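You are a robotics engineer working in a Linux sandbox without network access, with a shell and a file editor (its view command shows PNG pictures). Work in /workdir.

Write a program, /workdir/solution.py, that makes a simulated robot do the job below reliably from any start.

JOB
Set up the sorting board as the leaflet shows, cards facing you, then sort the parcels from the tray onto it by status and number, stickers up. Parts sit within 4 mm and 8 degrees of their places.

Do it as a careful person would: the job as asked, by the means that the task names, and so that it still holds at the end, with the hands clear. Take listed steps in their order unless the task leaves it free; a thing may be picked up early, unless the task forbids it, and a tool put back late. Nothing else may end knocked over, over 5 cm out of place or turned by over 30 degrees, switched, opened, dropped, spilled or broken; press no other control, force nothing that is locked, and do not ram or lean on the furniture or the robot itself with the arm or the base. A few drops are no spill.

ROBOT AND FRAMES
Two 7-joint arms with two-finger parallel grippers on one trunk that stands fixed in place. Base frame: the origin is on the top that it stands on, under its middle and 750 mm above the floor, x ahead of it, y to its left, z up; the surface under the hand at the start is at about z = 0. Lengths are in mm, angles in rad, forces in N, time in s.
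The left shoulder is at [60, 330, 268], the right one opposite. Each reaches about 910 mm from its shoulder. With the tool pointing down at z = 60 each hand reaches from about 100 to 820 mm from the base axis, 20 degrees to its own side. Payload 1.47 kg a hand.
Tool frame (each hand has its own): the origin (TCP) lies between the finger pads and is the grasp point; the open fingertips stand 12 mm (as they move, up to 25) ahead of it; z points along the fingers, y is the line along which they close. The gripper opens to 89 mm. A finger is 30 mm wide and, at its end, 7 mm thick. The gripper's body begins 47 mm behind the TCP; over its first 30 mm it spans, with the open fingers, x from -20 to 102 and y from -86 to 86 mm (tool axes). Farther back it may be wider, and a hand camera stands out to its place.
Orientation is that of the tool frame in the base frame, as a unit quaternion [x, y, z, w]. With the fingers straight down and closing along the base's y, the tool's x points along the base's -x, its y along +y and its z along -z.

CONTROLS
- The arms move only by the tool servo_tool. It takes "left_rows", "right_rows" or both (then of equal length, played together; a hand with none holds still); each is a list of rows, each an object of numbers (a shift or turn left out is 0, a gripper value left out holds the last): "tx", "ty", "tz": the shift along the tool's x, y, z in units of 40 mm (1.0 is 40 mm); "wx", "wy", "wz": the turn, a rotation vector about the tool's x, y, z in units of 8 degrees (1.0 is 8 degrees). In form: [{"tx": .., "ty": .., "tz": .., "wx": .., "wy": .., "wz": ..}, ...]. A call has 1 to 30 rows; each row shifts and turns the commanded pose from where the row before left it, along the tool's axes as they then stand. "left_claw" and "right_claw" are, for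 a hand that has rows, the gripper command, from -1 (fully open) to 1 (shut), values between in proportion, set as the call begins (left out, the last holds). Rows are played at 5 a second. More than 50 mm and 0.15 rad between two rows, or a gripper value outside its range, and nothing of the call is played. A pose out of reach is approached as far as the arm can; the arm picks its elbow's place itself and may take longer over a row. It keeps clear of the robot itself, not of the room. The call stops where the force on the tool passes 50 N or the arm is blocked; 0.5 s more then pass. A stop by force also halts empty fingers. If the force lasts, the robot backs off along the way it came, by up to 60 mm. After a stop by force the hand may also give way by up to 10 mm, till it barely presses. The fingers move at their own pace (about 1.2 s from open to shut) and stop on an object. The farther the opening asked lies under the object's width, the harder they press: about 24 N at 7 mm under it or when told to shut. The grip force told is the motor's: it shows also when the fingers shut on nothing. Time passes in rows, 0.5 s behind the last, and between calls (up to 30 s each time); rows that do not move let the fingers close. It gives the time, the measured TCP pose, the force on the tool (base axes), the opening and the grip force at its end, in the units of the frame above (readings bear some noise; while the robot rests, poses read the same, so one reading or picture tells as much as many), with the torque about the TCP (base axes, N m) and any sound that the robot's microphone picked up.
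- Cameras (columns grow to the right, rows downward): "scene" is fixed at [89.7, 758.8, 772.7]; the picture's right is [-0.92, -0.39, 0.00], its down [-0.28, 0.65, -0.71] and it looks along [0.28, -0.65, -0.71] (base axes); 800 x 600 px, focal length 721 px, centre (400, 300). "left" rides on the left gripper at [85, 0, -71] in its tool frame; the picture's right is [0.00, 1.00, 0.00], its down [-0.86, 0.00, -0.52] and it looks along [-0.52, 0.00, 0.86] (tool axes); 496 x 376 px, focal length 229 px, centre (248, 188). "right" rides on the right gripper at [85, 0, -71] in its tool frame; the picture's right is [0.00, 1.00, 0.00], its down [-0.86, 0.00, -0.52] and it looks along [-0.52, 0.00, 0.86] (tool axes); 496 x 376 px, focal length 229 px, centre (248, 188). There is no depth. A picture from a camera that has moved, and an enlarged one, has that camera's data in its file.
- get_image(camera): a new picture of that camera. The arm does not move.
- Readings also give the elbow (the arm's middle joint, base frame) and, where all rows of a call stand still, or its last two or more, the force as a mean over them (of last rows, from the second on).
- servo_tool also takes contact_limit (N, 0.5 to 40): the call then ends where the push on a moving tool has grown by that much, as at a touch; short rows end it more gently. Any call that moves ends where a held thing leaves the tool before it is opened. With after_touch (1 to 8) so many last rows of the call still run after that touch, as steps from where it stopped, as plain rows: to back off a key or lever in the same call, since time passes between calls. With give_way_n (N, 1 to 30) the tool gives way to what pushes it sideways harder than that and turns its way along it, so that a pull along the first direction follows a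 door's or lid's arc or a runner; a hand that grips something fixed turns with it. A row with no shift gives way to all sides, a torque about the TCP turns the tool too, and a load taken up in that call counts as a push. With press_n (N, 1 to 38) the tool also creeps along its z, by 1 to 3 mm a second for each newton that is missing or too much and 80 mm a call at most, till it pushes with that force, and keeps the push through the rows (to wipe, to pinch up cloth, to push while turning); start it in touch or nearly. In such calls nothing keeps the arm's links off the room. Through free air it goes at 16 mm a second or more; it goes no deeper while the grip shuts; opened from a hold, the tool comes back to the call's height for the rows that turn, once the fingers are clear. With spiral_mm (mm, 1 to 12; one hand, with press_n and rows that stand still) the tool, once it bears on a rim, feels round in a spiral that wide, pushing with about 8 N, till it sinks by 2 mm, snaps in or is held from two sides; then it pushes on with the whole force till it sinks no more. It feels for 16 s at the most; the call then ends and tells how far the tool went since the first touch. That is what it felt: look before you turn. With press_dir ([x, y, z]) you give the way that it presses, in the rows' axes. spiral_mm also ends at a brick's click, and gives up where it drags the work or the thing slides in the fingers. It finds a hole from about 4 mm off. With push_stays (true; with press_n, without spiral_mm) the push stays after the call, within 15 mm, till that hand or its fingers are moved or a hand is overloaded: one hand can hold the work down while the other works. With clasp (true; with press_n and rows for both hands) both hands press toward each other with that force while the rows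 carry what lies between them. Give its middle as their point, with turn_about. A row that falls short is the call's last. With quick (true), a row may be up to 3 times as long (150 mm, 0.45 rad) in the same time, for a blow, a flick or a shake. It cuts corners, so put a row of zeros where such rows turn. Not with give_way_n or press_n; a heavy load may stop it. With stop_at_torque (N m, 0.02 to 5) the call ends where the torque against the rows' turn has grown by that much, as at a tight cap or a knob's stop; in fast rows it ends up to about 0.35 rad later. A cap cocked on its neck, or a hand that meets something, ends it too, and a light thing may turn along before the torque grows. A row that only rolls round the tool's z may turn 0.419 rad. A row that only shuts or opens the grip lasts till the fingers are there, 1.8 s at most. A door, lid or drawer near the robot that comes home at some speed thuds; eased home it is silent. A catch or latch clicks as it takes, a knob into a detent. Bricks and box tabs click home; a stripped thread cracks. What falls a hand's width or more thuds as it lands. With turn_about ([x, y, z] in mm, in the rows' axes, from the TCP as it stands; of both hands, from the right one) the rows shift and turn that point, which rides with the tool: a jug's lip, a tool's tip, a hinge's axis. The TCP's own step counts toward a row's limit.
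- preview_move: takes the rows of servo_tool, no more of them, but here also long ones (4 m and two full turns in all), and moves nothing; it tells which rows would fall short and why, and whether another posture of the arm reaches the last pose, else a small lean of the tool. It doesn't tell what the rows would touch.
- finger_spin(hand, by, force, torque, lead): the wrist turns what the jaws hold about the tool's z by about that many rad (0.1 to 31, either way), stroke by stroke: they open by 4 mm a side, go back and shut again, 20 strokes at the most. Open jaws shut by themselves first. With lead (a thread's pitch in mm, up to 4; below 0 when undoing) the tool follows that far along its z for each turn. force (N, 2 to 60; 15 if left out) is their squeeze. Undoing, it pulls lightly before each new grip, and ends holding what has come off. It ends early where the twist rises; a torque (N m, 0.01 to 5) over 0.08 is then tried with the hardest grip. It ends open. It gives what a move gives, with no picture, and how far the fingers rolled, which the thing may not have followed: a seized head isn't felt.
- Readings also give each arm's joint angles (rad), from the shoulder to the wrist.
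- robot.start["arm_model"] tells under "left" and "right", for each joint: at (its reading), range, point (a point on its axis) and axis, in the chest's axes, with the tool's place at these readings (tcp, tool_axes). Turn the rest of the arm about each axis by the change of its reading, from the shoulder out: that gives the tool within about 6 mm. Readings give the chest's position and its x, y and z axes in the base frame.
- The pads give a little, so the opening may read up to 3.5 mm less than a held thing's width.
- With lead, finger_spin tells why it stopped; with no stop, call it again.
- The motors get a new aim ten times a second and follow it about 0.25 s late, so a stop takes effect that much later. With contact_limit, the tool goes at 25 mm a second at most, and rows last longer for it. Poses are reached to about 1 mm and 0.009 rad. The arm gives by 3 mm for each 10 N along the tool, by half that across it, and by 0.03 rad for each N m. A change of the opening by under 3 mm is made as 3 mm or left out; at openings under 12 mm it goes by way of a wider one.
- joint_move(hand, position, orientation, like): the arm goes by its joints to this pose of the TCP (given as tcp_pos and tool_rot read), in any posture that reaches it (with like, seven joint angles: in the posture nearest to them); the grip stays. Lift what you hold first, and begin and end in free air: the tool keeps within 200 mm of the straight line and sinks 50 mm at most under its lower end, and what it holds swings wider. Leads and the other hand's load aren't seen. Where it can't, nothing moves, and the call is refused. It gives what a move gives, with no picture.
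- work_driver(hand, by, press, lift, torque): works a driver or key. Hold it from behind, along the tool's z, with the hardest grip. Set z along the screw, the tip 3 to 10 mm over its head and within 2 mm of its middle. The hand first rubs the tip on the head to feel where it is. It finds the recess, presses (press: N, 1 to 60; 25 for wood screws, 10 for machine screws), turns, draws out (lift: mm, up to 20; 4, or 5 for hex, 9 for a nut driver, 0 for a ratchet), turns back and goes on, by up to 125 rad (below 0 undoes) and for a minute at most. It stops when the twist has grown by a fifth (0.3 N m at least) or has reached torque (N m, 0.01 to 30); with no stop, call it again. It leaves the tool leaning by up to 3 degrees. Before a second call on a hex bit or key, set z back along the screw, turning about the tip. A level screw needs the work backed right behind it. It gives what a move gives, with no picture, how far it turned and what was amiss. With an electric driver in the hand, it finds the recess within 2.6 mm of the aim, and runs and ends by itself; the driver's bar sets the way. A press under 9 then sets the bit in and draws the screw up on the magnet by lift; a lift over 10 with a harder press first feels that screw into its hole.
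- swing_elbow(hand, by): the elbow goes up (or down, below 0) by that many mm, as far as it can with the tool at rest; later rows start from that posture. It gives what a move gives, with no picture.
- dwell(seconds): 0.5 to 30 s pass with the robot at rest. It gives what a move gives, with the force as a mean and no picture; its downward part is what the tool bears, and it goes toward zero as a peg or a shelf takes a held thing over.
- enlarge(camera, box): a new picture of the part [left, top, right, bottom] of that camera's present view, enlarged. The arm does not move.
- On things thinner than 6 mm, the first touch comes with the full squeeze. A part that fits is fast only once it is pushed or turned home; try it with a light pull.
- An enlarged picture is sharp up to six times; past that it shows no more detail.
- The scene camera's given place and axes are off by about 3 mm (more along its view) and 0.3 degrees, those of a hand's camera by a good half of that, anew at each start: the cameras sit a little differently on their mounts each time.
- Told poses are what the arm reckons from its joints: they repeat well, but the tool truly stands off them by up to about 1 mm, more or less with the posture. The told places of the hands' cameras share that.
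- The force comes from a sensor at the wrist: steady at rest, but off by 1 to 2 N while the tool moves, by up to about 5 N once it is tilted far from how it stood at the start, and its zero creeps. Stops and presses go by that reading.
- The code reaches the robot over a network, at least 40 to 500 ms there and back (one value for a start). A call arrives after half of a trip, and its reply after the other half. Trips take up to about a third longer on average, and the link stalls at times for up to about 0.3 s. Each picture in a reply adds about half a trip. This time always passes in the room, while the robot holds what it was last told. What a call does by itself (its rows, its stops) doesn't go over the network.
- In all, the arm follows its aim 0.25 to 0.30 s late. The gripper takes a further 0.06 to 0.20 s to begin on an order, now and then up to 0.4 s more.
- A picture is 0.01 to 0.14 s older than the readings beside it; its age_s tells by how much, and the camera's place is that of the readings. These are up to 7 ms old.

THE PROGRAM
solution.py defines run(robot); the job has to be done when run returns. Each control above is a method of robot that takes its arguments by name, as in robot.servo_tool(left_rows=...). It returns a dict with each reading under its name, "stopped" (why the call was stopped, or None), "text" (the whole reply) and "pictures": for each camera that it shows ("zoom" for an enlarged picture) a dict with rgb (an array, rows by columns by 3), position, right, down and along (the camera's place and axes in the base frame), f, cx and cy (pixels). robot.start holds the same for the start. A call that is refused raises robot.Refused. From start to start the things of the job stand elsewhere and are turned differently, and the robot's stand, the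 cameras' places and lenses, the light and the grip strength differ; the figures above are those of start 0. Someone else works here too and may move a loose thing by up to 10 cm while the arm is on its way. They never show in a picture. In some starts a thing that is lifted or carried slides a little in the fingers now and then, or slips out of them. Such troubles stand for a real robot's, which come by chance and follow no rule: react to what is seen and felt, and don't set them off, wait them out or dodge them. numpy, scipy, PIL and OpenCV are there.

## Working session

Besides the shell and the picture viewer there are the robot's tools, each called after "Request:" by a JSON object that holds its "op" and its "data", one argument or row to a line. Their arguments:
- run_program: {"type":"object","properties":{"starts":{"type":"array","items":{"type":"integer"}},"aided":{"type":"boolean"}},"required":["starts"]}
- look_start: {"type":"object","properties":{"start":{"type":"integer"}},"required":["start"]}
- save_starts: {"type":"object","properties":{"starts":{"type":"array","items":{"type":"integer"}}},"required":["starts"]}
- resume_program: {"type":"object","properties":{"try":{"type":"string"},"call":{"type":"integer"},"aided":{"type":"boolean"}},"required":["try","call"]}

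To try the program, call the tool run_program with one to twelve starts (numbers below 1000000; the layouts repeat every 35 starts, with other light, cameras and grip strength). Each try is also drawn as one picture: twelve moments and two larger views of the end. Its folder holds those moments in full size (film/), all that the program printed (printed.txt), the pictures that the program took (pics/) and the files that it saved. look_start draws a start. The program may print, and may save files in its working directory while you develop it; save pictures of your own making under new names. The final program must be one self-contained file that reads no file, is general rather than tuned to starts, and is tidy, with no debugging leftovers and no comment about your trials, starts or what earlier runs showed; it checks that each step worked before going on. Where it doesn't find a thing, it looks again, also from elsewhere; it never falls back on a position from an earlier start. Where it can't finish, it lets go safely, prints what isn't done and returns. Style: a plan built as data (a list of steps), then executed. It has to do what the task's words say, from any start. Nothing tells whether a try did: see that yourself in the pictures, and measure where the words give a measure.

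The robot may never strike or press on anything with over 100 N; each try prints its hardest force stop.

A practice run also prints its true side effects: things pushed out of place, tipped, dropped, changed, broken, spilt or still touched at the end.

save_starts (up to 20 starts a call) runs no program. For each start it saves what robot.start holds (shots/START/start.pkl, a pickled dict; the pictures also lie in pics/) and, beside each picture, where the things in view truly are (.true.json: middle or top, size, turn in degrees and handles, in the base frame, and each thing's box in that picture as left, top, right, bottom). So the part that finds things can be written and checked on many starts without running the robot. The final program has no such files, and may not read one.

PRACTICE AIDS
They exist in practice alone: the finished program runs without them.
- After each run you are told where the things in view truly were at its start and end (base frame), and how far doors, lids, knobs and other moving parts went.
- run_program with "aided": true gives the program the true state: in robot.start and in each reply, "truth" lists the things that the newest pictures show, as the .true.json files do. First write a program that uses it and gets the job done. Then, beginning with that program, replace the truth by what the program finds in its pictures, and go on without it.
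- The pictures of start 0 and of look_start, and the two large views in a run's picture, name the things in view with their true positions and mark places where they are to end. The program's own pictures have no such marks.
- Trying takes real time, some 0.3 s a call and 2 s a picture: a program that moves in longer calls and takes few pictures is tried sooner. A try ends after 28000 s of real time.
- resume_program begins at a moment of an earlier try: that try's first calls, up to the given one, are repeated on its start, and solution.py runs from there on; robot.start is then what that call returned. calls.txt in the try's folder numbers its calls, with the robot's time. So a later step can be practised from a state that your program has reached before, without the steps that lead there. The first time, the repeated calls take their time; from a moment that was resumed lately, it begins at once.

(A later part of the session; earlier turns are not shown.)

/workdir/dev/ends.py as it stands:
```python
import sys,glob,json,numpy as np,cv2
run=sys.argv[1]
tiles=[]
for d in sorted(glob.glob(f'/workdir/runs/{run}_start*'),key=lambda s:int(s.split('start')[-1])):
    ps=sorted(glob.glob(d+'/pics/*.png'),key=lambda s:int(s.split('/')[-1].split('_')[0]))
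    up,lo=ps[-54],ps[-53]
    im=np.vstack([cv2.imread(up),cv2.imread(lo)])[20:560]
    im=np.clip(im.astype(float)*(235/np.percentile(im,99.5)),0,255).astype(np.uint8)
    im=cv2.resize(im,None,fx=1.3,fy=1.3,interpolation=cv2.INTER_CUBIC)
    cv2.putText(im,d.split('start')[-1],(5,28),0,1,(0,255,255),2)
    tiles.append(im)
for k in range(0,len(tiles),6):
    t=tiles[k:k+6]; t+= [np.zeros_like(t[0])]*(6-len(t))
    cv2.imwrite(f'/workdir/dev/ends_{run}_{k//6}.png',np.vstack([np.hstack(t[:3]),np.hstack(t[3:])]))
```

Request:
{"op": "run_program", "data": {
  "starts": [246,249,252,255,257,260,263,266,269,272,277,291]
}}

```text
start 246: the program ran to its end; ended at 1220 s after 825 calls; force stops 0; side effects: none; picture: runs/060_start246/film.png
truly, at the start (base frame, mm): sorting board middle [356.0, -2.0, 16.0], turned -91.0 degrees; short divider middle [350.0, -271.0, 31.0], turned -90.0 degrees; short divider middle [350.0, -305.0, 31.0], turned -90.0 degrees; short divider middle [350.0, -339.0, 31.0], turned -90.0 degrees; short divider middle [350.0, -373.0, 31.0], turned -90.0 degrees; short divider middle [350.0, -407.0, 31.0], turned -90.0 degrees; lane card middle [555.0, -382.0, 43.0], turned -90.0 degrees; lane card middle [517.0, -294.0, 43.0], turned -90.0 degrees; lane card middle [555.0, -294.0, 43.0], turned -90.0 degrees; lane card middle [517.0, -382.0, 43.0], turned -90.0 degrees; small parcel middle [461.0, 293.0, 25.0], turned -91.0 degrees; small parcel middle [249.0, 449.0, 22.0], turned -86.0 degrees; small parcel middle [249.0, 293.0, 28.0], turned -91.0 degrees; small parcel middle [461.0, 371.0, 25.0], turned -94.0 degrees; small parcel middle [461.0, 527.0, 21.0], turned -93.0 degrees; small parcel middle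 [355.0, 449.0, 27.0], turned -88.0 degrees
truly, at the end (base frame, mm): sorting board middle [356.0, -2.0, 16.0], turned -91.0 degrees; short divider middle [346.0, 197.0, 37.0], turned -91.0 degrees; short divider middle [345.0, 97.0, 37.0], turned -91.0 degrees; short divider middle [343.0, -2.0, 37.0], turned -91.0 degrees; short divider middle [342.0, -102.0, 37.0], turned -91.0 degrees; short divider middle [341.0, -202.0, 37.0], turned -91.0 degrees; lane card middle [504.0, 146.0, 49.0], turned -91.0 degrees; lane card middle [502.0, 46.0, 49.0], turned -91.0 degrees; lane card middle [500.0, -54.0, 49.0], turned -91.0 degrees; lane card middle [499.0, -154.0, 49.0], turned -91.0 degrees; small parcel middle [431.0, 147.0, 35.0], turned -91.0 degrees; small parcel middle [347.0, 147.0, 32.0], turned -91.0 degrees; small parcel middle [263.0, 148.0, 38.0], turned -91.0 degrees; small parcel middle [429.0, 46.0, 35.0], turned -90.0 degrees; small parcel middle [346.0, 47.0, 31.0], turned -91.0 degrees; small parcel middle [261.0, 49.0, 37.0], turned -91.0 degrees
divider 1: stopped in row 5 (right hand): the held thing left the tool; the commanded pose is now the measured one
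divider 1: stopped in row 5 (right hand): the held thing left the tool; the commanded pose is now the measured one
divider 3: stopped in row 9 (right hand): the held thing left the tool; the commanded pose is now the measured one
yellow parcel 3: stopped in row 7 (left hand): the held thing left the tool; the commanded pose is now the measured one
yellow parcel 3: the fingers met something
Done.

start 249: the program ran to its end; ended at 991 s after 733 calls; force stops 0; side effects: none; picture: runs/060_start249/film.png
truly, at the start (base frame, mm): sorting board middle [360.0, 11.0, 16.0], turned -90.0 degrees; short divider middle [325.0, -265.0, 31.0], turned -89.0 degrees; short divider middle [326.0, -299.0, 31.0], turned -89.0 degrees; short divider middle [326.0, -333.0, 31.0], turned -89.0 degrees; short divider middle [327.0, -367.0, 31.0], turned -89.0 degrees; short divider middle [328.0, -401.0, 31.0], turned -89.0 degrees; lane card middle [532.0, -373.0, 43.0], turned -89.0 degrees; lane card middle [492.0, -286.0, 43.0], turned -89.0 degrees; lane card middle [530.0, -285.0, 43.0], turned -89.0 degrees; lane card middle [494.0, -374.0, 43.0], turned -89.0 degrees; small parcel middle [461.0, 293.0, 25.0], turned -91.0 degrees; small parcel middle [249.0, 449.0, 22.0], turned -86.0 degrees; small parcel middle [249.0, 293.0, 28.0], turned -91.0 degrees; small parcel middle [461.0, 371.0, 25.0], turned -94.0 degrees; small parcel middle [461.0, 527.0, 21.0], turned -93.0 degrees; small parcel middle [355.0, 449.0, 27.0], turned -88.0 degrees
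truly, at the end (base frame, mm): sorting board middle [360.0, 11.0, 16.0], turned -90.0 degrees; short divider middle [346.0, 210.0, 37.0], turned -90.0 degrees; short divider middle [346.0, 110.0, 37.0], turned -90.0 degrees; short divider middle [347.0, 10.0, 37.0], turned -90.0 degrees; short divider middle [348.0, -89.0, 37.0], turned -90.0 degrees; short divider middle [348.0, -190.0, 37.0], turned -90.0 degrees; lane card middle [505.0, 160.0, 49.0], turned -90.0 degrees; lane card middle [505.0, 61.0, 49.0], turned -90.0 degrees; lane card middle [506.0, -39.0, 49.0], turned -90.0 degrees; lane card middle [505.0, -139.0, 49.0], turned -90.0 degrees; small parcel middle [432.0, 161.0, 35.0], turned -90.0 degrees; small parcel middle [348.0, 161.0, 32.0], turned -91.0 degrees; small parcel middle [264.0, 160.0, 38.0], turned -90.0 degrees; small parcel middle [432.0, 60.0, 35.0], turned -89.0 degrees; small parcel middle [348.0, 61.0, 31.0], turned -90.0 degrees; small parcel middle [263.0, 60.0, 37.0], turned -89.0 degrees
red parcel 2: stopped in row 5 (left hand): the held thing left the tool; the commanded pose is now the measured one
Done.

start 252: the program ran to its end; ended at 972 s after 721 calls; force stops 0; side effects: none; picture: runs/060_start252/film.png
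truly, at the start (base frame, mm): sorting board middle [336.0, -187.0, 16.0], turned -90.0 degrees; short divider middle [264.0, -475.0, 31.0], turned -87.0 degrees; short divider middle [266.0, -509.0, 31.0], turned -87.0 degrees; short divider middle [268.0, -543.0, 31.0], turned -87.0 degrees; short divider middle [270.0, -577.0, 31.0], turned -87.0 degrees; short divider middle [272.0, -611.0, 31.0], turned -87.0 degrees; lane card middle [475.0, -574.0, 43.0], turned -87.0 degrees; lane card middle [432.0, -489.0, 43.0], turned -87.0 degrees; lane card middle [470.0, -486.0, 43.0], turned -87.0 degrees; lane card middle [437.0, -577.0, 43.0], turned -87.0 degrees; small parcel middle [461.0, 93.0, 25.0], turned -91.0 degrees; small parcel middle [249.0, 93.0, 28.0], turned -91.0 degrees; small parcel middle [461.0, 171.0, 25.0], turned -94.0 degrees; small parcel middle [461.0, 327.0, 21.0], turned -93.0 degrees; small parcel middle [355.0, 249.0, 27.0], turned -88.0 degrees; small parcel middle [355.0, 171.0, 24.0], turned -91.0 degrees
truly, at the end (base frame, mm): sorting board middle [336.0, -187.0, 16.0], turned -90.0 degrees; short divider middle [324.0, 13.0, 37.0], turned -90.0 degrees; short divider middle [323.0, -87.0, 37.0], turned -90.0 degrees; short divider middle [322.0, -187.0, 37.0], turned -90.0 degrees; short divider middle [323.0, -288.0, 37.0], turned -90.0 degrees; short divider middle [323.0, -387.0, 37.0], turned -90.0 degrees; lane card middle [481.0, -38.0, 49.0], turned -90.0 degrees; lane card middle [480.0, -138.0, 49.0], turned -90.0 degrees; lane card middle [480.0, -238.0, 49.0], turned -90.0 degrees; lane card middle [480.0, -338.0, 49.0], turned -90.0 degrees; small parcel middle [409.0, -38.0, 35.0], turned -90.0 degrees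; small parcel middle [326.0, -36.0, 32.0], turned -90.0 degrees; small parcel middle [239.0, -37.0, 38.0], turned -90.0 degrees; small parcel middle [409.0, -137.0, 35.0], turned -89.0 degrees; small parcel middle [324.0, -138.0, 31.0], turned -89.0 degrees; small parcel middle [241.0, -137.0, 37.0], turned -89.0 degrees
Done.

start 255: the program ran to its end; ended at 974 s after 716 calls; force stops 0; side effects: none; picture: runs/060_start255/film.png
truly, at the start (base frame, mm): sorting board middle [349.0, 52.0, 16.0], turned -90.0 degrees; short divider middle [337.0, -218.0, 31.0], turned -92.0 degrees; short divider middle [336.0, -252.0, 31.0], turned -92.0 degrees; short divider middle [334.0, -286.0, 31.0], turned -92.0 degrees; short divider middle [333.0, -320.0, 31.0], turned -92.0 degrees; short divider middle [332.0, -354.0, 31.0], turned -92.0 degrees; lane card middle [537.0, -338.0, 43.0], turned -92.0 degrees; lane card middle [503.0, -249.0, 43.0], turned -92.0 degrees; lane card middle [541.0, -250.0, 43.0], turned -92.0 degrees; lane card middle [499.0, -337.0, 43.0], turned -92.0 degrees; small parcel middle [461.0, 343.0, 25.0], turned -91.0 degrees; small parcel middle [249.0, 499.0, 22.0], turned -86.0 degrees; small parcel middle [249.0, 343.0, 28.0], turned -91.0 degrees; small parcel middle [461.0, 421.0, 25.0], turned -94.0 degrees; small parcel middle [461.0, 577.0, 21.0], turned -93.0 degrees; small parcel middle [355.0, 499.0, 27.0], turned -88.0 degrees
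truly, at the end (base frame, mm): sorting board middle [349.0, 52.0, 16.0], turned -90.0 degrees; short divider middle [336.0, 252.0, 37.0], turned 90.0 degrees; short divider middle [336.0, 152.0, 37.0], turned -90.0 degrees; short divider middle [337.0, 52.0, 37.0], turned -90.0 degrees; short divider middle [336.0, -48.0, 37.0], turned -90.0 degrees; short divider middle [337.0, -147.0, 37.0], turned -90.0 degrees; lane card middle [493.0, 201.0, 49.0], turned -90.0 degrees; lane card middle [494.0, 103.0, 49.0], turned -90.0 degrees; lane card middle [494.0, 2.0, 49.0], turned -90.0 degrees; lane card middle [494.0, -98.0, 49.0], turned -90.0 degrees; small parcel middle [422.0, 202.0, 35.0], turned -90.0 degrees; small parcel middle [338.0, 201.0, 32.0], turned -90.0 degrees; small parcel middle [253.0, 201.0, 38.0], turned -90.0 degrees; small parcel middle [423.0, 102.0, 35.0], turned -90.0 degrees; small parcel middle [338.0, 102.0, 31.0], turned -90.0 degrees; small parcel middle [253.0, 102.0, 37.0], turned -90.0 degrees
blue parcel 2: the blue parcel 2 has left the fingers
Done.

start 257: the program ran to its end; ended at 1334 s after 718 calls; force stops 0; side effects: none; picture: runs/060_start257/film.png
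truly, at the start (base frame, mm): sorting board middle [371.0, 2.0, 16.0], turned -91.0 degrees; short divider middle [315.0, -279.0, 31.0], turned -89.0 degrees; short divider middle [316.0, -313.0, 31.0], turned -89.0 degrees; short divider middle [316.0, -347.0, 31.0], turned -89.0 degrees; short divider middle [317.0, -381.0, 31.0], turned -89.0 degrees; short divider middle [317.0, -415.0, 31.0], turned -89.0 degrees; lane card middle [522.0, -388.0, 43.0], turned -89.0 degrees; lane card middle [482.0, -300.0, 43.0], turned -89.0 degrees; lane card middle [520.0, -300.0, 43.0], turned -89.0 degrees; lane card middle [484.0, -388.0, 43.0], turned -89.0 degrees; small parcel middle [461.0, 293.0, 25.0], turned -91.0 degrees; small parcel middle [249.0, 449.0, 22.0], turned -86.0 degrees; small parcel middle [249.0, 293.0, 28.0], turned -91.0 degrees; small parcel middle [476.0, 374.0, 25.0], turned -80.0 degrees; small parcel middle [461.0, 527.0, 21.0], turned -93.0 degrees; small parcel middle [355.0, 449.0, 27.0], turned -88.0 degrees
truly, at the end (base frame, mm): sorting board middle [371.0, 2.0, 16.0], turned -91.0 degrees; short divider middle [362.0, 202.0, 37.0], turned -91.0 degrees; short divider middle [359.0, 102.0, 37.0], turned -91.0 degrees; short divider middle [358.0, 2.0, 37.0], turned -91.0 degrees; short divider middle [358.0, -98.0, 37.0], turned -91.0 degrees; short divider middle [356.0, -197.0, 37.0], turned -91.0 degrees; lane card middle [520.0, 149.0, 49.0], turned -91.0 degrees; lane card middle [517.0, 48.0, 49.0], turned -91.0 degrees; small parcel middle [448.0, 150.0, 35.0], turned -91.0 degrees; small parcel middle [364.0, 152.0, 32.0], turned -91.0 degrees; small parcel middle [278.0, 153.0, 38.0], turned -91.0 degrees; small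 parcel middle [445.0, 50.0, 35.0], turned -91.0 degrees; small parcel middle [361.0, 52.0, 31.0], turned -91.0 degrees; small parcel middle [277.0, 53.0, 37.0], turned -91.0 degrees; small parcel middle [442.0, -49.0, 34.0], turned -91.0 degrees; small parcel middle [358.0, -48.0, 30.0], turned -91.0 degrees
green parcel 3: it doesn't sit in its place
Done.

start 260: the program ran to its end; ended at 1023 s after 746 calls; force stops 0; side effects: none; picture: runs/060_start260/film.png
truly, at the start (base frame, mm): sorting board middle [369.0, -94.0, 16.0], turned -90.0 degrees; short divider middle [299.0, -364.0, 31.0], turned -89.0 degrees; short divider middle [299.0, -398.0, 31.0], turned -89.0 degrees; short divider middle [300.0, -432.0, 31.0], turned -89.0 degrees; short divider middle [301.0, -466.0, 31.0], turned -89.0 degrees; short divider middle [302.0, -500.0, 31.0], turned -89.0 degrees; lane card middle [506.0, -472.0, 43.0], turned -89.0 degrees; lane card middle [466.0, -385.0, 43.0], turned -89.0 degrees; lane card middle [504.0, -384.0, 43.0], turned -89.0 degrees; lane card middle [468.0, -472.0, 43.0], turned -89.0 degrees; small parcel middle [461.0, 193.0, 25.0], turned -91.0 degrees; small parcel middle [249.0, 349.0, 22.0], turned -86.0 degrees; small parcel middle [249.0, 193.0, 28.0], turned -91.0 degrees; small parcel middle [461.0, 271.0, 25.0], turned -94.0 degrees; small parcel middle [461.0, 427.0, 21.0], turned -93.0 degrees; small parcel middle [355.0, 349.0, 27.0], turned -88.0 degrees
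truly, at the end (base frame, mm): sorting board middle [369.0, -94.0, 16.0], turned -90.0 degrees; short divider middle [356.0, 106.0, 37.0], turned -90.0 degrees; short divider middle [357.0, 6.0, 37.0], turned -90.0 degrees; short divider middle [355.0, -94.0, 37.0], turned -90.0 degrees; short divider middle [356.0, -194.0, 37.0], turned -90.0 degrees; short divider middle [356.0, -294.0, 37.0], turned -90.0 degrees; lane card middle [513.0, 56.0, 49.0], turned -90.0 degrees; lane card middle [513.0, -45.0, 49.0], turned -90.0 degrees; lane card middle [513.0, -145.0, 49.0], turned -90.0 degrees; lane card middle [514.0, -245.0, 49.0], turned -90.0 degrees; small parcel middle [441.0, 55.0, 35.0], turned -90.0 degrees; small parcel middle [358.0, 55.0, 32.0], turned -90.0 degrees; small parcel middle [271.0, 56.0, 38.0], turned -90.0 degrees; small parcel middle [441.0, -45.0, 35.0], turned -90.0 degrees; small parcel middle [357.0, -44.0, 31.0], turned -91.0 degrees; small parcel middle [273.0, -45.0, 37.0], turned -90.0 degrees
divider 2: stopped in row 5 (right hand): the held thing left the tool; the commanded pose is now the measured one
divider 3: stopped in row 12 (right hand): the held thing left the tool; the commanded pose is now the measured one
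Done.

start 263: the program ran to its end; ended at 1136 s after 730 calls; force stops 0; side effects: none; picture: runs/060_start263/film.png
truly, at the start (base frame, mm): sorting board middle [374.0, -98.0, 16.0], turned -92.0 degrees; short divider middle [287.0, -373.0, 31.0], turned -88.0 degrees; short divider middle [288.0, -407.0, 31.0], turned -88.0 degrees; short divider middle [289.0, -441.0, 31.0], turned -88.0 degrees; short divider middle [290.0, -475.0, 31.0], turned -88.0 degrees; short divider middle [291.0, -509.0, 31.0], turned -88.0 degrees; lane card middle [495.0, -479.0, 43.0], turned -88.0 degrees; lane card middle [455.0, -392.0, 43.0], turned -88.0 degrees; lane card middle [493.0, -391.0, 43.0], turned -88.0 degrees; lane card middle [457.0, -480.0, 43.0], turned -88.0 degrees; small parcel middle [461.0, 193.0, 25.0], turned -91.0 degrees; small parcel middle [249.0, 349.0, 22.0], turned -86.0 degrees; small parcel middle [249.0, 193.0, 28.0], turned -91.0 degrees; small parcel middle [461.0, 271.0, 25.0], turned -94.0 degrees; small parcel middle [461.0, 427.0, 21.0], turned -93.0 degrees; small parcel middle [355.0, 349.0, 27.0], turned -88.0 degrees
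truly, at the end (base frame, mm): sorting board middle [374.0, -98.0, 16.0], turned -92.0 degrees; short divider middle [369.0, 103.0, 37.0], turned -92.0 degrees; short divider middle [365.0, 2.0, 37.0], turned -92.0 degrees; short divider middle [361.0, -99.0, 37.0], turned -92.0 degrees; short divider middle [358.0, -199.0, 37.0], turned -92.0 degrees; short divider middle [353.0, -298.0, 37.0], turned -92.0 degrees; lane card middle [524.0, 45.0, 49.0], turned -92.0 degrees; lane card middle [520.0, -54.0, 49.0], turned -92.0 degrees; lane card middle [516.0, -154.0, 49.0], turned -92.0 degrees; lane card middle [513.0, -255.0, 49.0], turned -92.0 degrees; small parcel middle [453.0, 48.0, 35.0], turned -92.0 degrees; small parcel middle [368.0, 52.0, 32.0], turned -93.0 degrees; small parcel middle [283.0, 55.0, 38.0], turned -92.0 degrees; small parcel middle [449.0, -52.0, 35.0], turned -92.0 degrees; small parcel middle [364.0, -48.0, 31.0], turned -92.0 degrees; small parcel middle [281.0, -45.0, 37.0], turned -92.0 degrees
divider 3: stopped in row 5 (right hand): the held thing left the tool; the commanded pose is now the measured one
green parcel 1: stopped in row 5 (left hand): the held thing left the tool; the commanded pose is now the measured one
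Done.

start 266: the program ran to its end; ended at 1159 s after 809 calls; force stops 0; side effects: none; picture: runs/060_start266/film.png
truly, at the start (base frame, mm): sorting board middle [355.0, -50.0, 16.0], turned -92.0 degrees; short divider middle [313.0, -319.0, 31.0], turned -89.0 degrees; short divider middle [314.0, -353.0, 31.0], turned -89.0 degrees; short divider middle [314.0, -387.0, 31.0], turned -89.0 degrees; short divider middle [315.0, -421.0, 31.0], turned -89.0 degrees; short divider middle [315.0, -455.0, 31.0], turned -89.0 degrees; lane card middle [520.0, -428.0, 43.0], turned -89.0 degrees; lane card middle [481.0, -341.0, 43.0], turned -89.0 degrees; lane card middle [519.0, -340.0, 43.0], turned -89.0 degrees; lane card middle [482.0, -429.0, 43.0], turned -89.0 degrees; small parcel middle [461.0, 243.0, 25.0], turned -91.0 degrees; small parcel middle [249.0, 399.0, 22.0], turned -86.0 degrees; small parcel middle [249.0, 243.0, 28.0], turned -91.0 degrees; small parcel middle [461.0, 321.0, 25.0], turned -94.0 degrees; small parcel middle [461.0, 477.0, 21.0], turned -93.0 degrees; small parcel middle [355.0, 399.0, 27.0], turned -88.0 degrees
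truly, at the end (base frame, mm): sorting board middle [355.0, -50.0, 16.0], turned -92.0 degrees; short divider middle [347.0, 151.0, 37.0], turned -92.0 degrees; short divider middle [346.0, 50.0, 37.0], turned -92.0 degrees; short divider middle [342.0, -50.0, 37.0], turned -92.0 degrees; short divider middle [340.0, -150.0, 37.0], turned -92.0 degrees; short divider middle [338.0, -249.0, 37.0], turned -91.0 degrees; lane card middle [504.0, 98.0, 49.0], turned -92.0 degrees; lane card middle [502.0, -3.0, 49.0], turned -92.0 degrees; lane card middle [499.0, -103.0, 49.0], turned -92.0 degrees; lane card middle [497.0, -204.0, 49.0], turned -92.0 degrees; small parcel middle [432.0, 98.0, 35.0], turned -92.0 degrees; small parcel middle [348.0, 100.0, 32.0], turned -92.0 degrees; small parcel middle [265.0, 103.0, 38.0], turned -92.0 degrees; small parcel middle [429.0, -3.0, 35.0], turned -92.0 degrees; small parcel middle [345.0, 0.0, 31.0], turned -92.0 degrees; small parcel middle [261.0, 2.0, 37.0], turned -92.0 degrees
yellow card: stopped in row 5 (right hand): the held thing left the tool; the commanded pose is now the measured one
red card: stopped in row 5 (right hand): the held thing left the tool; the commanded pose is now the measured one
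red card: it had fallen over
blue parcel 1: the blue parcel 1 isn't where it was
Done.

start 269: the program ran to its end; ended at 998 s after 695 calls; force stops 0; side effects: none; picture: runs/060_start269/film.png
truly, at the start (base frame, mm): sorting board middle [335.0, -194.0, 16.0], turned -92.0 degrees; short divider middle [271.0, -475.0, 31.0], turned -85.0 degrees; short divider middle [274.0, -508.0, 31.0], turned -85.0 degrees; short divider middle [276.0, -542.0, 31.0], turned -85.0 degrees; short divider middle [279.0, -576.0, 31.0], turned -85.0 degrees; short divider middle [282.0, -610.0, 31.0], turned -85.0 degrees; lane card middle [485.0, -568.0, 43.0], turned -85.0 degrees; lane card middle [439.0, -484.0, 43.0], turned -85.0 degrees; lane card middle [477.0, -481.0, 43.0], turned -85.0 degrees; lane card middle [447.0, -572.0, 43.0], turned -85.0 degrees; small parcel middle [461.0, 93.0, 25.0], turned -91.0 degrees; small parcel middle [249.0, 249.0, 22.0], turned -86.0 degrees; small parcel middle [249.0, 93.0, 28.0], turned -91.0 degrees; small parcel middle [461.0, 171.0, 25.0], turned -94.0 degrees; small parcel middle [461.0, 327.0, 21.0], turned -93.0 degrees; small parcel middle [355.0, 249.0, 27.0], turned -88.0 degrees
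truly, at the end (base frame, mm): sorting board middle [335.0, -194.0, 16.0], turned -92.0 degrees; short divider middle [328.0, 6.0, 37.0], turned -92.0 degrees; short divider middle [325.0, -94.0, 37.0], turned -92.0 degrees; short divider middle [322.0, -194.0, 37.0], turned -92.0 degrees; short divider middle [319.0, -294.0, 37.0], turned -92.0 degrees; short divider middle [316.0, -395.0, 37.0], turned -92.0 degrees; lane card middle [485.0, -50.0, 49.0], turned -92.0 degrees; lane card middle [481.0, -150.0, 49.0], turned -92.0 degrees; lane card middle [478.0, -250.0, 49.0], turned -92.0 degrees; lane card middle [475.0, -349.0, 49.0], turned -91.0 degrees; small parcel middle [412.0, -47.0, 35.0], turned -92.0 degrees; small parcel middle [328.0, -44.0, 32.0], turned -92.0 degrees; small parcel middle [244.0, -41.0, 38.0], turned -92.0 degrees; small parcel middle [409.0, -147.0, 35.0], turned -91.0 degrees; small parcel middle [324.0, -144.0, 31.0], turned -92.0 degrees; small parcel middle [241.0, -142.0, 37.0], turned -92.0 degrees
Done.

start 272: the program ran to its end; ended at 1120 s after 734 calls; force stops 0; side effects: none; picture: runs/060_start272/film.png
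truly, at the start (base frame, mm): sorting board middle [324.0, 55.0, 16.0], turned -91.0 degrees; short divider middle [292.0, -209.0, 31.0], turned -89.0 degrees; short divider middle [292.0, -243.0, 31.0], turned -89.0 degrees; short divider middle [293.0, -277.0, 31.0], turned -89.0 degrees; short divider middle [293.0, -311.0, 31.0], turned -89.0 degrees; short divider middle [294.0, -345.0, 31.0], turned -89.0 degrees; lane card middle [498.0, -317.0, 43.0], turned -89.0 degrees; lane card middle [459.0, -230.0, 43.0], turned -89.0 degrees; lane card middle [497.0, -229.0, 43.0], turned -89.0 degrees; lane card middle [460.0, -318.0, 43.0], turned -89.0 degrees; small parcel middle [411.0, 343.0, 25.0], turned -91.0 degrees; small parcel middle [199.0, 499.0, 22.0], turned -86.0 degrees; small parcel middle [199.0, 343.0, 28.0], turned -91.0 degrees; small parcel middle [411.0, 421.0, 25.0], turned -94.0 degrees; small parcel middle [411.0, 577.0, 21.0], turned -93.0 degrees; small parcel middle [305.0, 499.0, 27.0], turned -88.0 degrees
truly, at the end (base frame, mm): sorting board middle [324.0, 55.0, 16.0], turned -91.0 degrees; short divider middle [315.0, 256.0, 37.0], turned -91.0 degrees; short divider middle [314.0, 155.0, 37.0], turned -91.0 degrees; short divider middle [311.0, 55.0, 37.0], turned -91.0 degrees; short divider middle [310.0, -44.0, 37.0], turned -91.0 degrees; short divider middle [309.0, -145.0, 37.0], turned -91.0 degrees; lane card middle [472.0, 202.0, 49.0], turned -91.0 degrees; lane card middle [471.0, 103.0, 49.0], turned -91.0 degrees; lane card middle [468.0, 3.0, 49.0], turned -91.0 degrees; lane card middle [467.0, -97.0, 49.0], turned -90.0 degrees; small parcel middle [400.0, 204.0, 35.0], turned -91.0 degrees; small parcel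 middle [316.0, 206.0, 32.0], turned -90.0 degrees; small parcel middle [232.0, 207.0, 38.0], turned -91.0 degrees; small parcel middle [399.0, 105.0, 35.0], turned -91.0 degrees; small parcel middle [315.0, 106.0, 31.0], turned -91.0 degrees; small parcel middle [231.0, 107.0, 37.0], turned -91.0 degrees
yellow parcel 3: stopped in row 13 (left hand): the held thing left the tool; the commanded pose is now the measured one
yellow parcel 3: the yellow parcel 3 lay where it couldn't be gripped
Done.

start 277: the program ran to its end; ended at 1052 s after 700 calls; force stops 0; side effects: none; picture: runs/060_start277/film.png
truly, at the start (base frame, mm): sorting board middle [346.0, -99.0, 16.0], turned -92.0 degrees; short divider middle [345.0, -364.0, 31.0], turned -92.0 degrees; short divider middle [343.0, -398.0, 31.0], turned -92.0 degrees; short divider middle [342.0, -432.0, 31.0], turned -92.0 degrees; short divider middle [340.0, -466.0, 31.0], turned -92.0 degrees; short divider middle [339.0, -500.0, 31.0], turned -92.0 degrees; lane card middle [545.0, -484.0, 43.0], turned -92.0 degrees; lane card middle [511.0, -395.0, 43.0], turned -92.0 degrees; lane card middle [549.0, -397.0, 43.0], turned -92.0 degrees; lane card middle [507.0, -483.0, 43.0], turned -92.0 degrees; small parcel middle [461.0, 193.0, 25.0], turned -91.0 degrees; small parcel middle [249.0, 349.0, 22.0], turned -86.0 degrees; small parcel middle [249.0, 193.0, 28.0], turned -91.0 degrees; small parcel middle [461.0, 271.0, 25.0], turned -94.0 degrees; small parcel middle [461.0, 427.0, 21.0], turned -93.0 degrees; small parcel middle [355.0, 349.0, 27.0], turned -88.0 degrees
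truly, at the end (base frame, mm): sorting board middle [346.0, -99.0, 16.0], turned -92.0 degrees; short divider middle [342.0, 102.0, 37.0], turned -93.0 degrees; short divider middle [338.0, 1.0, 37.0], turned -92.0 degrees; short divider middle [333.0, -98.0, 37.0], turned -93.0 degrees; short divider middle [330.0, -199.0, 37.0], turned -93.0 degrees; short divider middle [326.0, -298.0, 37.0], turned -93.0 degrees; lane card middle [497.0, 46.0, 49.0], turned -92.0 degrees; lane card middle [493.0, -54.0, 49.0], turned -92.0 degrees; lane card middle [489.0, -155.0, 49.0], turned -92.0 degrees; lane card middle [485.0, -256.0, 49.0], turned -92.0 degrees; small parcel middle [425.0, 47.0, 35.0], turned -92.0 degrees; small parcel middle [341.0, 50.0, 32.0], turned -92.0 degrees; small parcel middle [256.0, 54.0, 38.0], turned -92.0 degrees; small parcel middle [420.0, -52.0, 35.0], turned -93.0 degrees; small parcel middle [337.0, -48.0, 31.0], turned -93.0 degrees; small parcel middle [253.0, -46.0, 37.0], turned -92.0 degrees
blue parcel 3: the blue parcel 3 isn't where it was
Done.

start 291: the program ran to its end; ended at 1090 s after 694 calls; force stops 0; side effects: none; picture: runs/060_start291/film.png
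truly, at the start (base frame, mm): sorting board middle [285.0, -5.0, 16.0], turned 2.0 degrees; short divider middle [320.0, -268.0, 31.0], turned -85.0 degrees; short divider middle [323.0, -302.0, 31.0], turned -85.0 degrees; short divider middle [326.0, -336.0, 31.0], turned -85.0 degrees; short divider middle [328.0, -370.0, 31.0], turned -85.0 degrees; short divider middle [331.0, -403.0, 31.0], turned -85.0 degrees; lane card middle [533.0, -363.0, 43.0], turned -85.0 degrees; lane card middle [488.0, -278.0, 43.0], turned -85.0 degrees; lane card middle [526.0, -275.0, 43.0], turned -85.0 degrees; lane card middle [496.0, -366.0, 43.0], turned -85.0 degrees; small parcel middle [461.0, 293.0, 25.0], turned -91.0 degrees; small parcel middle [249.0, 449.0, 22.0], turned -86.0 degrees; small parcel middle [249.0, 293.0, 28.0], turned -91.0 degrees; small parcel middle [461.0, 371.0, 25.0], turned -94.0 degrees; small parcel middle [461.0, 527.0, 21.0], turned -93.0 degrees; small parcel middle [355.0, 449.0, 27.0], turned -88.0 degrees
truly, at the end (base frame, mm): sorting board middle [285.0, -5.0, 16.0], turned 2.0 degrees; short divider middle [86.0, -26.0, 37.0], turned 2.0 degrees; short divider middle [186.0, -21.0, 37.0], turned 2.0 degrees; short divider middle [286.0, -17.0, 37.0], turned 2.0 degrees; short divider middle [386.0, -13.0, 37.0], turned 2.0 degrees; short divider middle [486.0, -10.0, 37.0], turned 2.0 degrees; lane card middle [129.0, 135.0, 49.0], turned 2.0 degrees; small parcel middle [132.0, 62.0, 35.0], turned 2.0 degrees; small parcel middle [136.0, -24.0, 32.0], turned 2.0 degrees; small parcel middle [139.0, -105.0, 38.0], turned 3.0 degrees; small parcel middle [235.0, -19.0, 31.0], turned 2.0 degrees; small parcel middle [239.0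, -104.0, 37.0], turned 2.0 degrees; small parcel middle [332.0, 70.0, 34.0], turned 2.0 degrees; small parcel middle [336.0, -15.0, 30.0], turned 2.0 degrees; small parcel middle [339.0, -99.0, 36.0], turned 2.0 degrees; small parcel middle [432.0, 74.0, 33.0], turned 2.0 degrees
Done.
```

```bash
cd /workdir; python3 dev/ends.py 060; ls -la dev/ends_060_*; md5sum solution.py; wc -l solution.py
```

```text
-rw-r--r-- 1 agent agent 4770026 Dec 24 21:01 dev/ends_060_0.png
-rw-r--r-- 1 agent agent 4781271 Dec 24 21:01 dev/ends_060_1.png
7277aefd0662e83df31bf66035683418  solution.py
1612 solution.py
```

View /workdir/dev/ends_060_0.png

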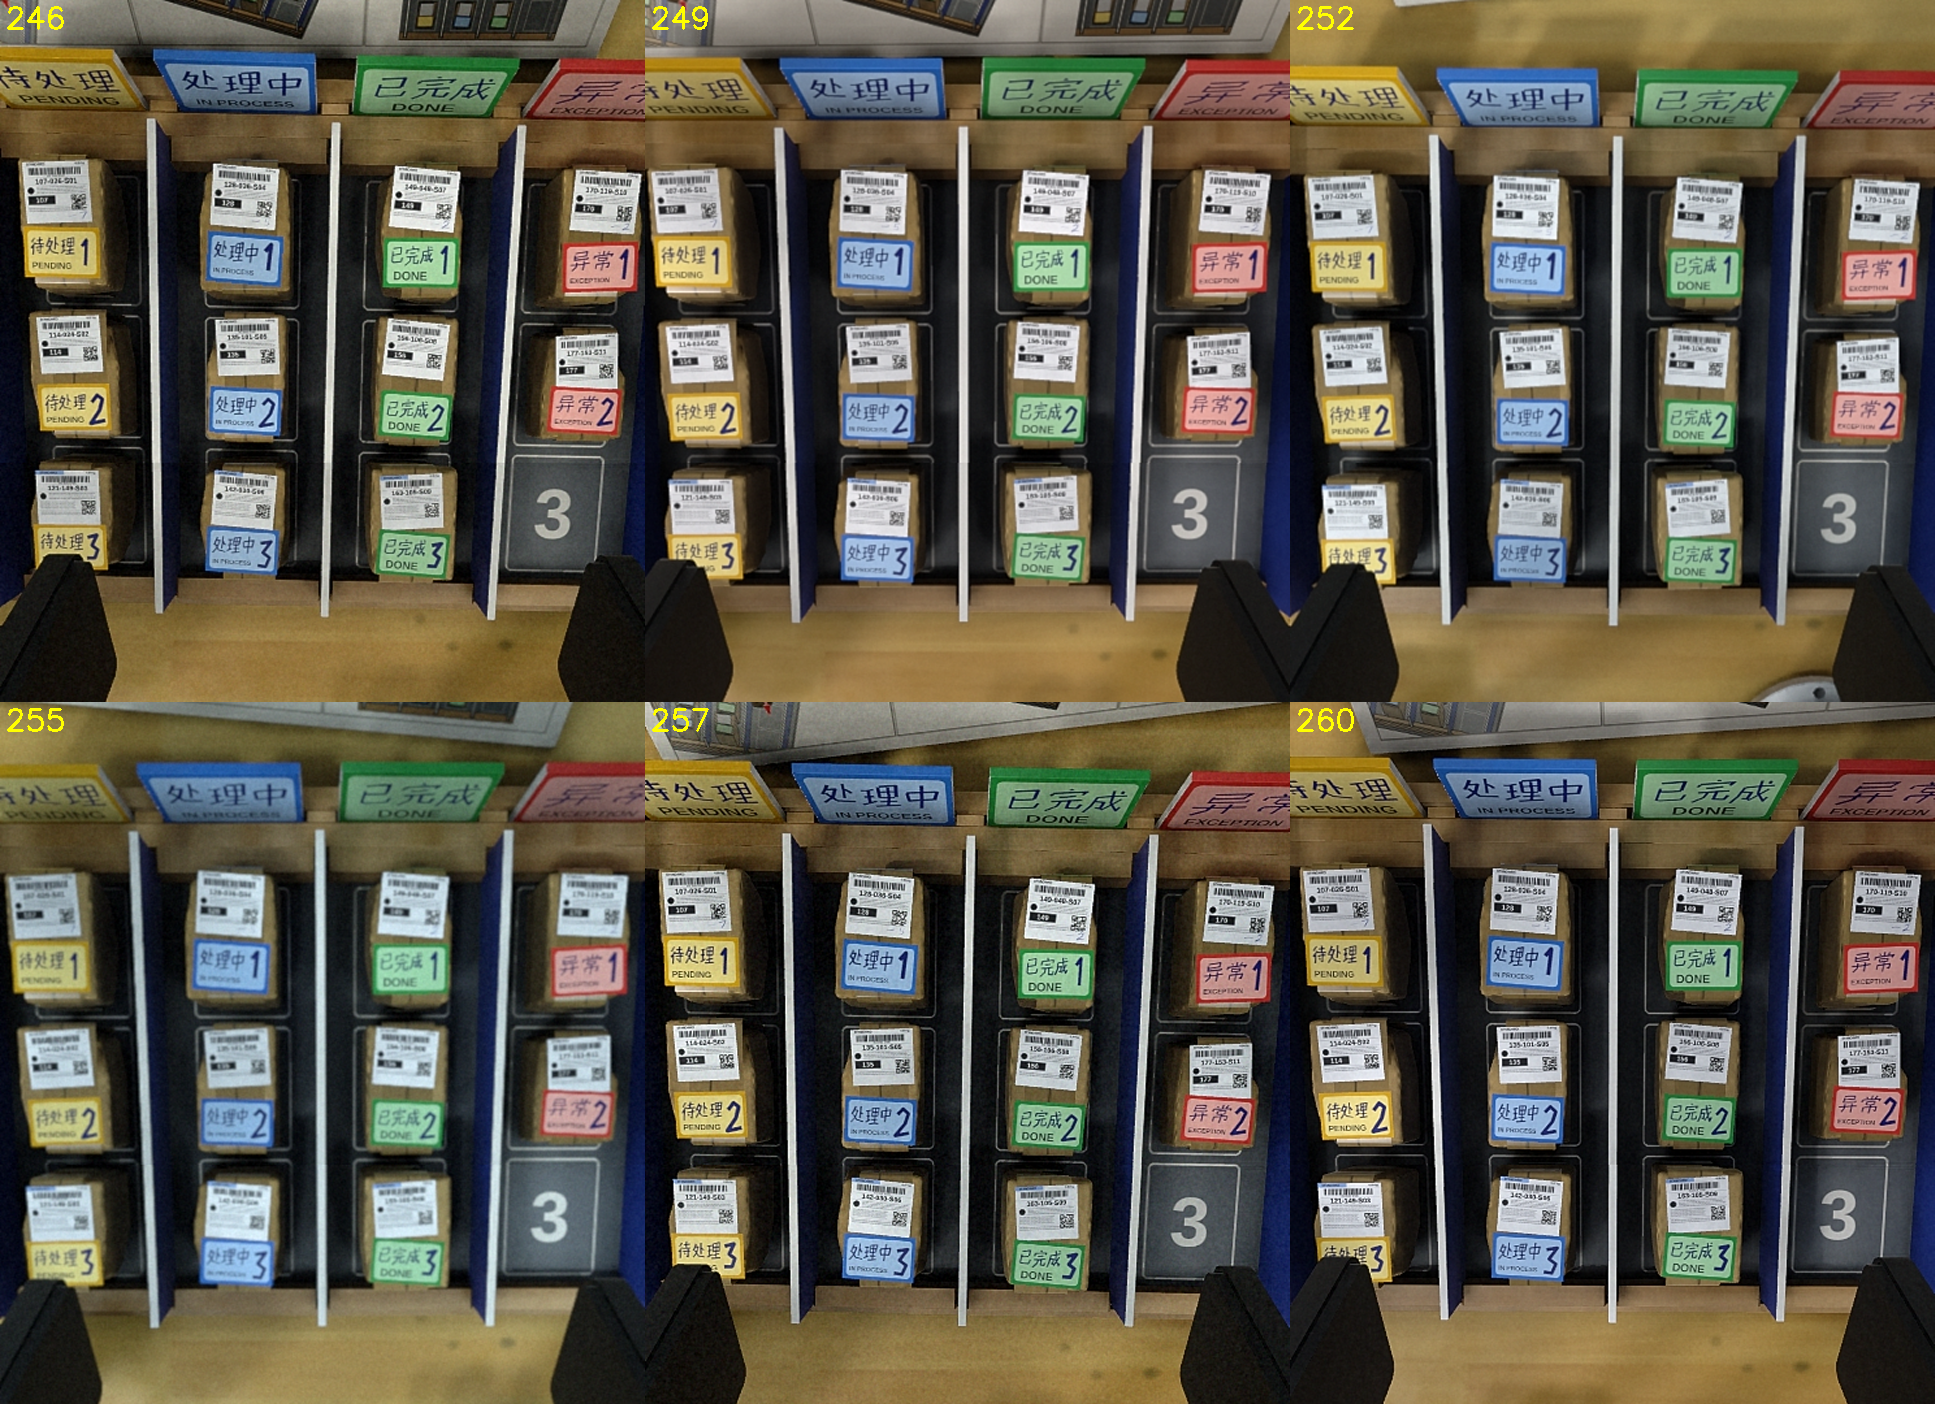

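View /workdir/dev/ends_060_1.png

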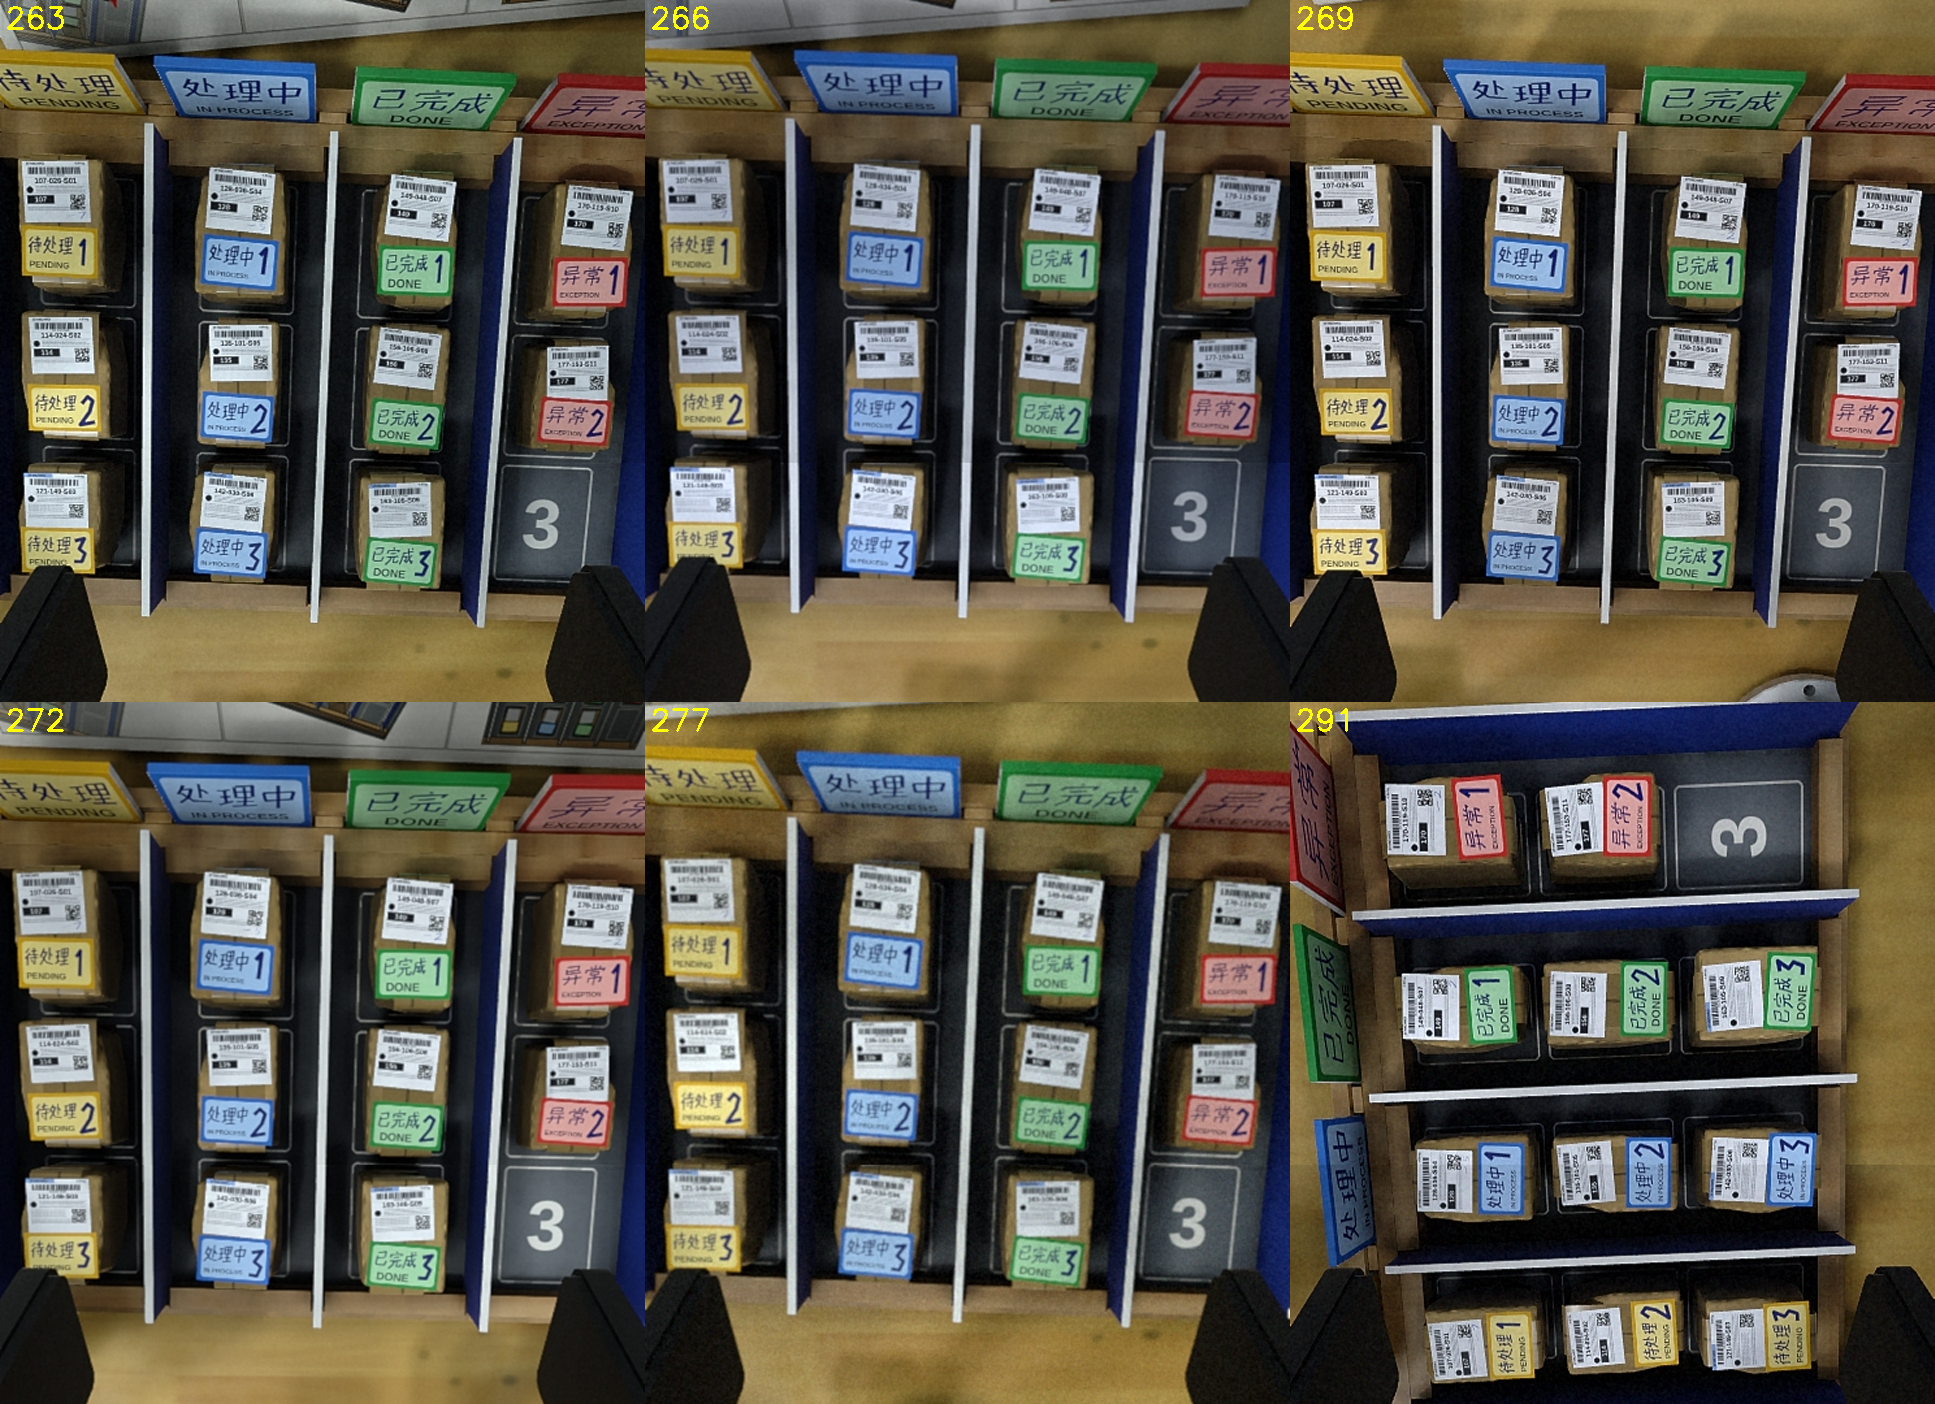

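```bash
cd /workdir; md5sum solution.py; cat dev/ends.py | head -30; ls; ls -d */*060* 2>/dev/null | head -30
```

```text
7277aefd0662e83df31bf66035683418  solution.py
import sys,glob,json,numpy as np,cv2
run=sys.argv[1]
tiles=[]
for d in sorted(glob.glob(f'/workdir/runs/{run}_start*'),key=lambda s:int(s.split('start')[-1])):
    ps=sorted(glob.glob(d+'/pics/*.png'),key=lambda s:int(s.split('/')[-1].split('_')[0]))
    up,lo=ps[-54],ps[-53]
    im=np.vstack([cv2.imread(up),cv2.imread(lo)])[20:560]
    im=np.clip(im.astype(float)*(235/np.percentile(im,99.5)),0,255).astype(np.uint8)
    im=cv2.resize(im,None,fx=1.3,fy=1.3,interpolation=cv2.INTER_CUBIC)
    cv2.putText(im,d.split('start')[-1],(5,28),0,1,(0,255,255),2)
    tiles.append(im)
for k in range(0,len(tiles),6):
    t=tiles[k:k+6]; t+= [np.zeros_like(t[0])]*(6-len(t))
    cv2.imwrite(f'/workdir/dev/ends_{run}_{k//6}.png',np.vstack([np.hstack(t[:3]),np.hstack(t[3:])]))
__pycache__
dev
pics
runs
shots
solution.py
start0
dev/ends_060_0.png
dev/ends_060_1.png
runs/060_start246
runs/060_start249
runs/060_start252
runs/060_start255
runs/060_start257
runs/060_start260
runs/060_start263
runs/060_start266
runs/060_start269
runs/060_start272
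runs/060_start277
runs/060_start291
```

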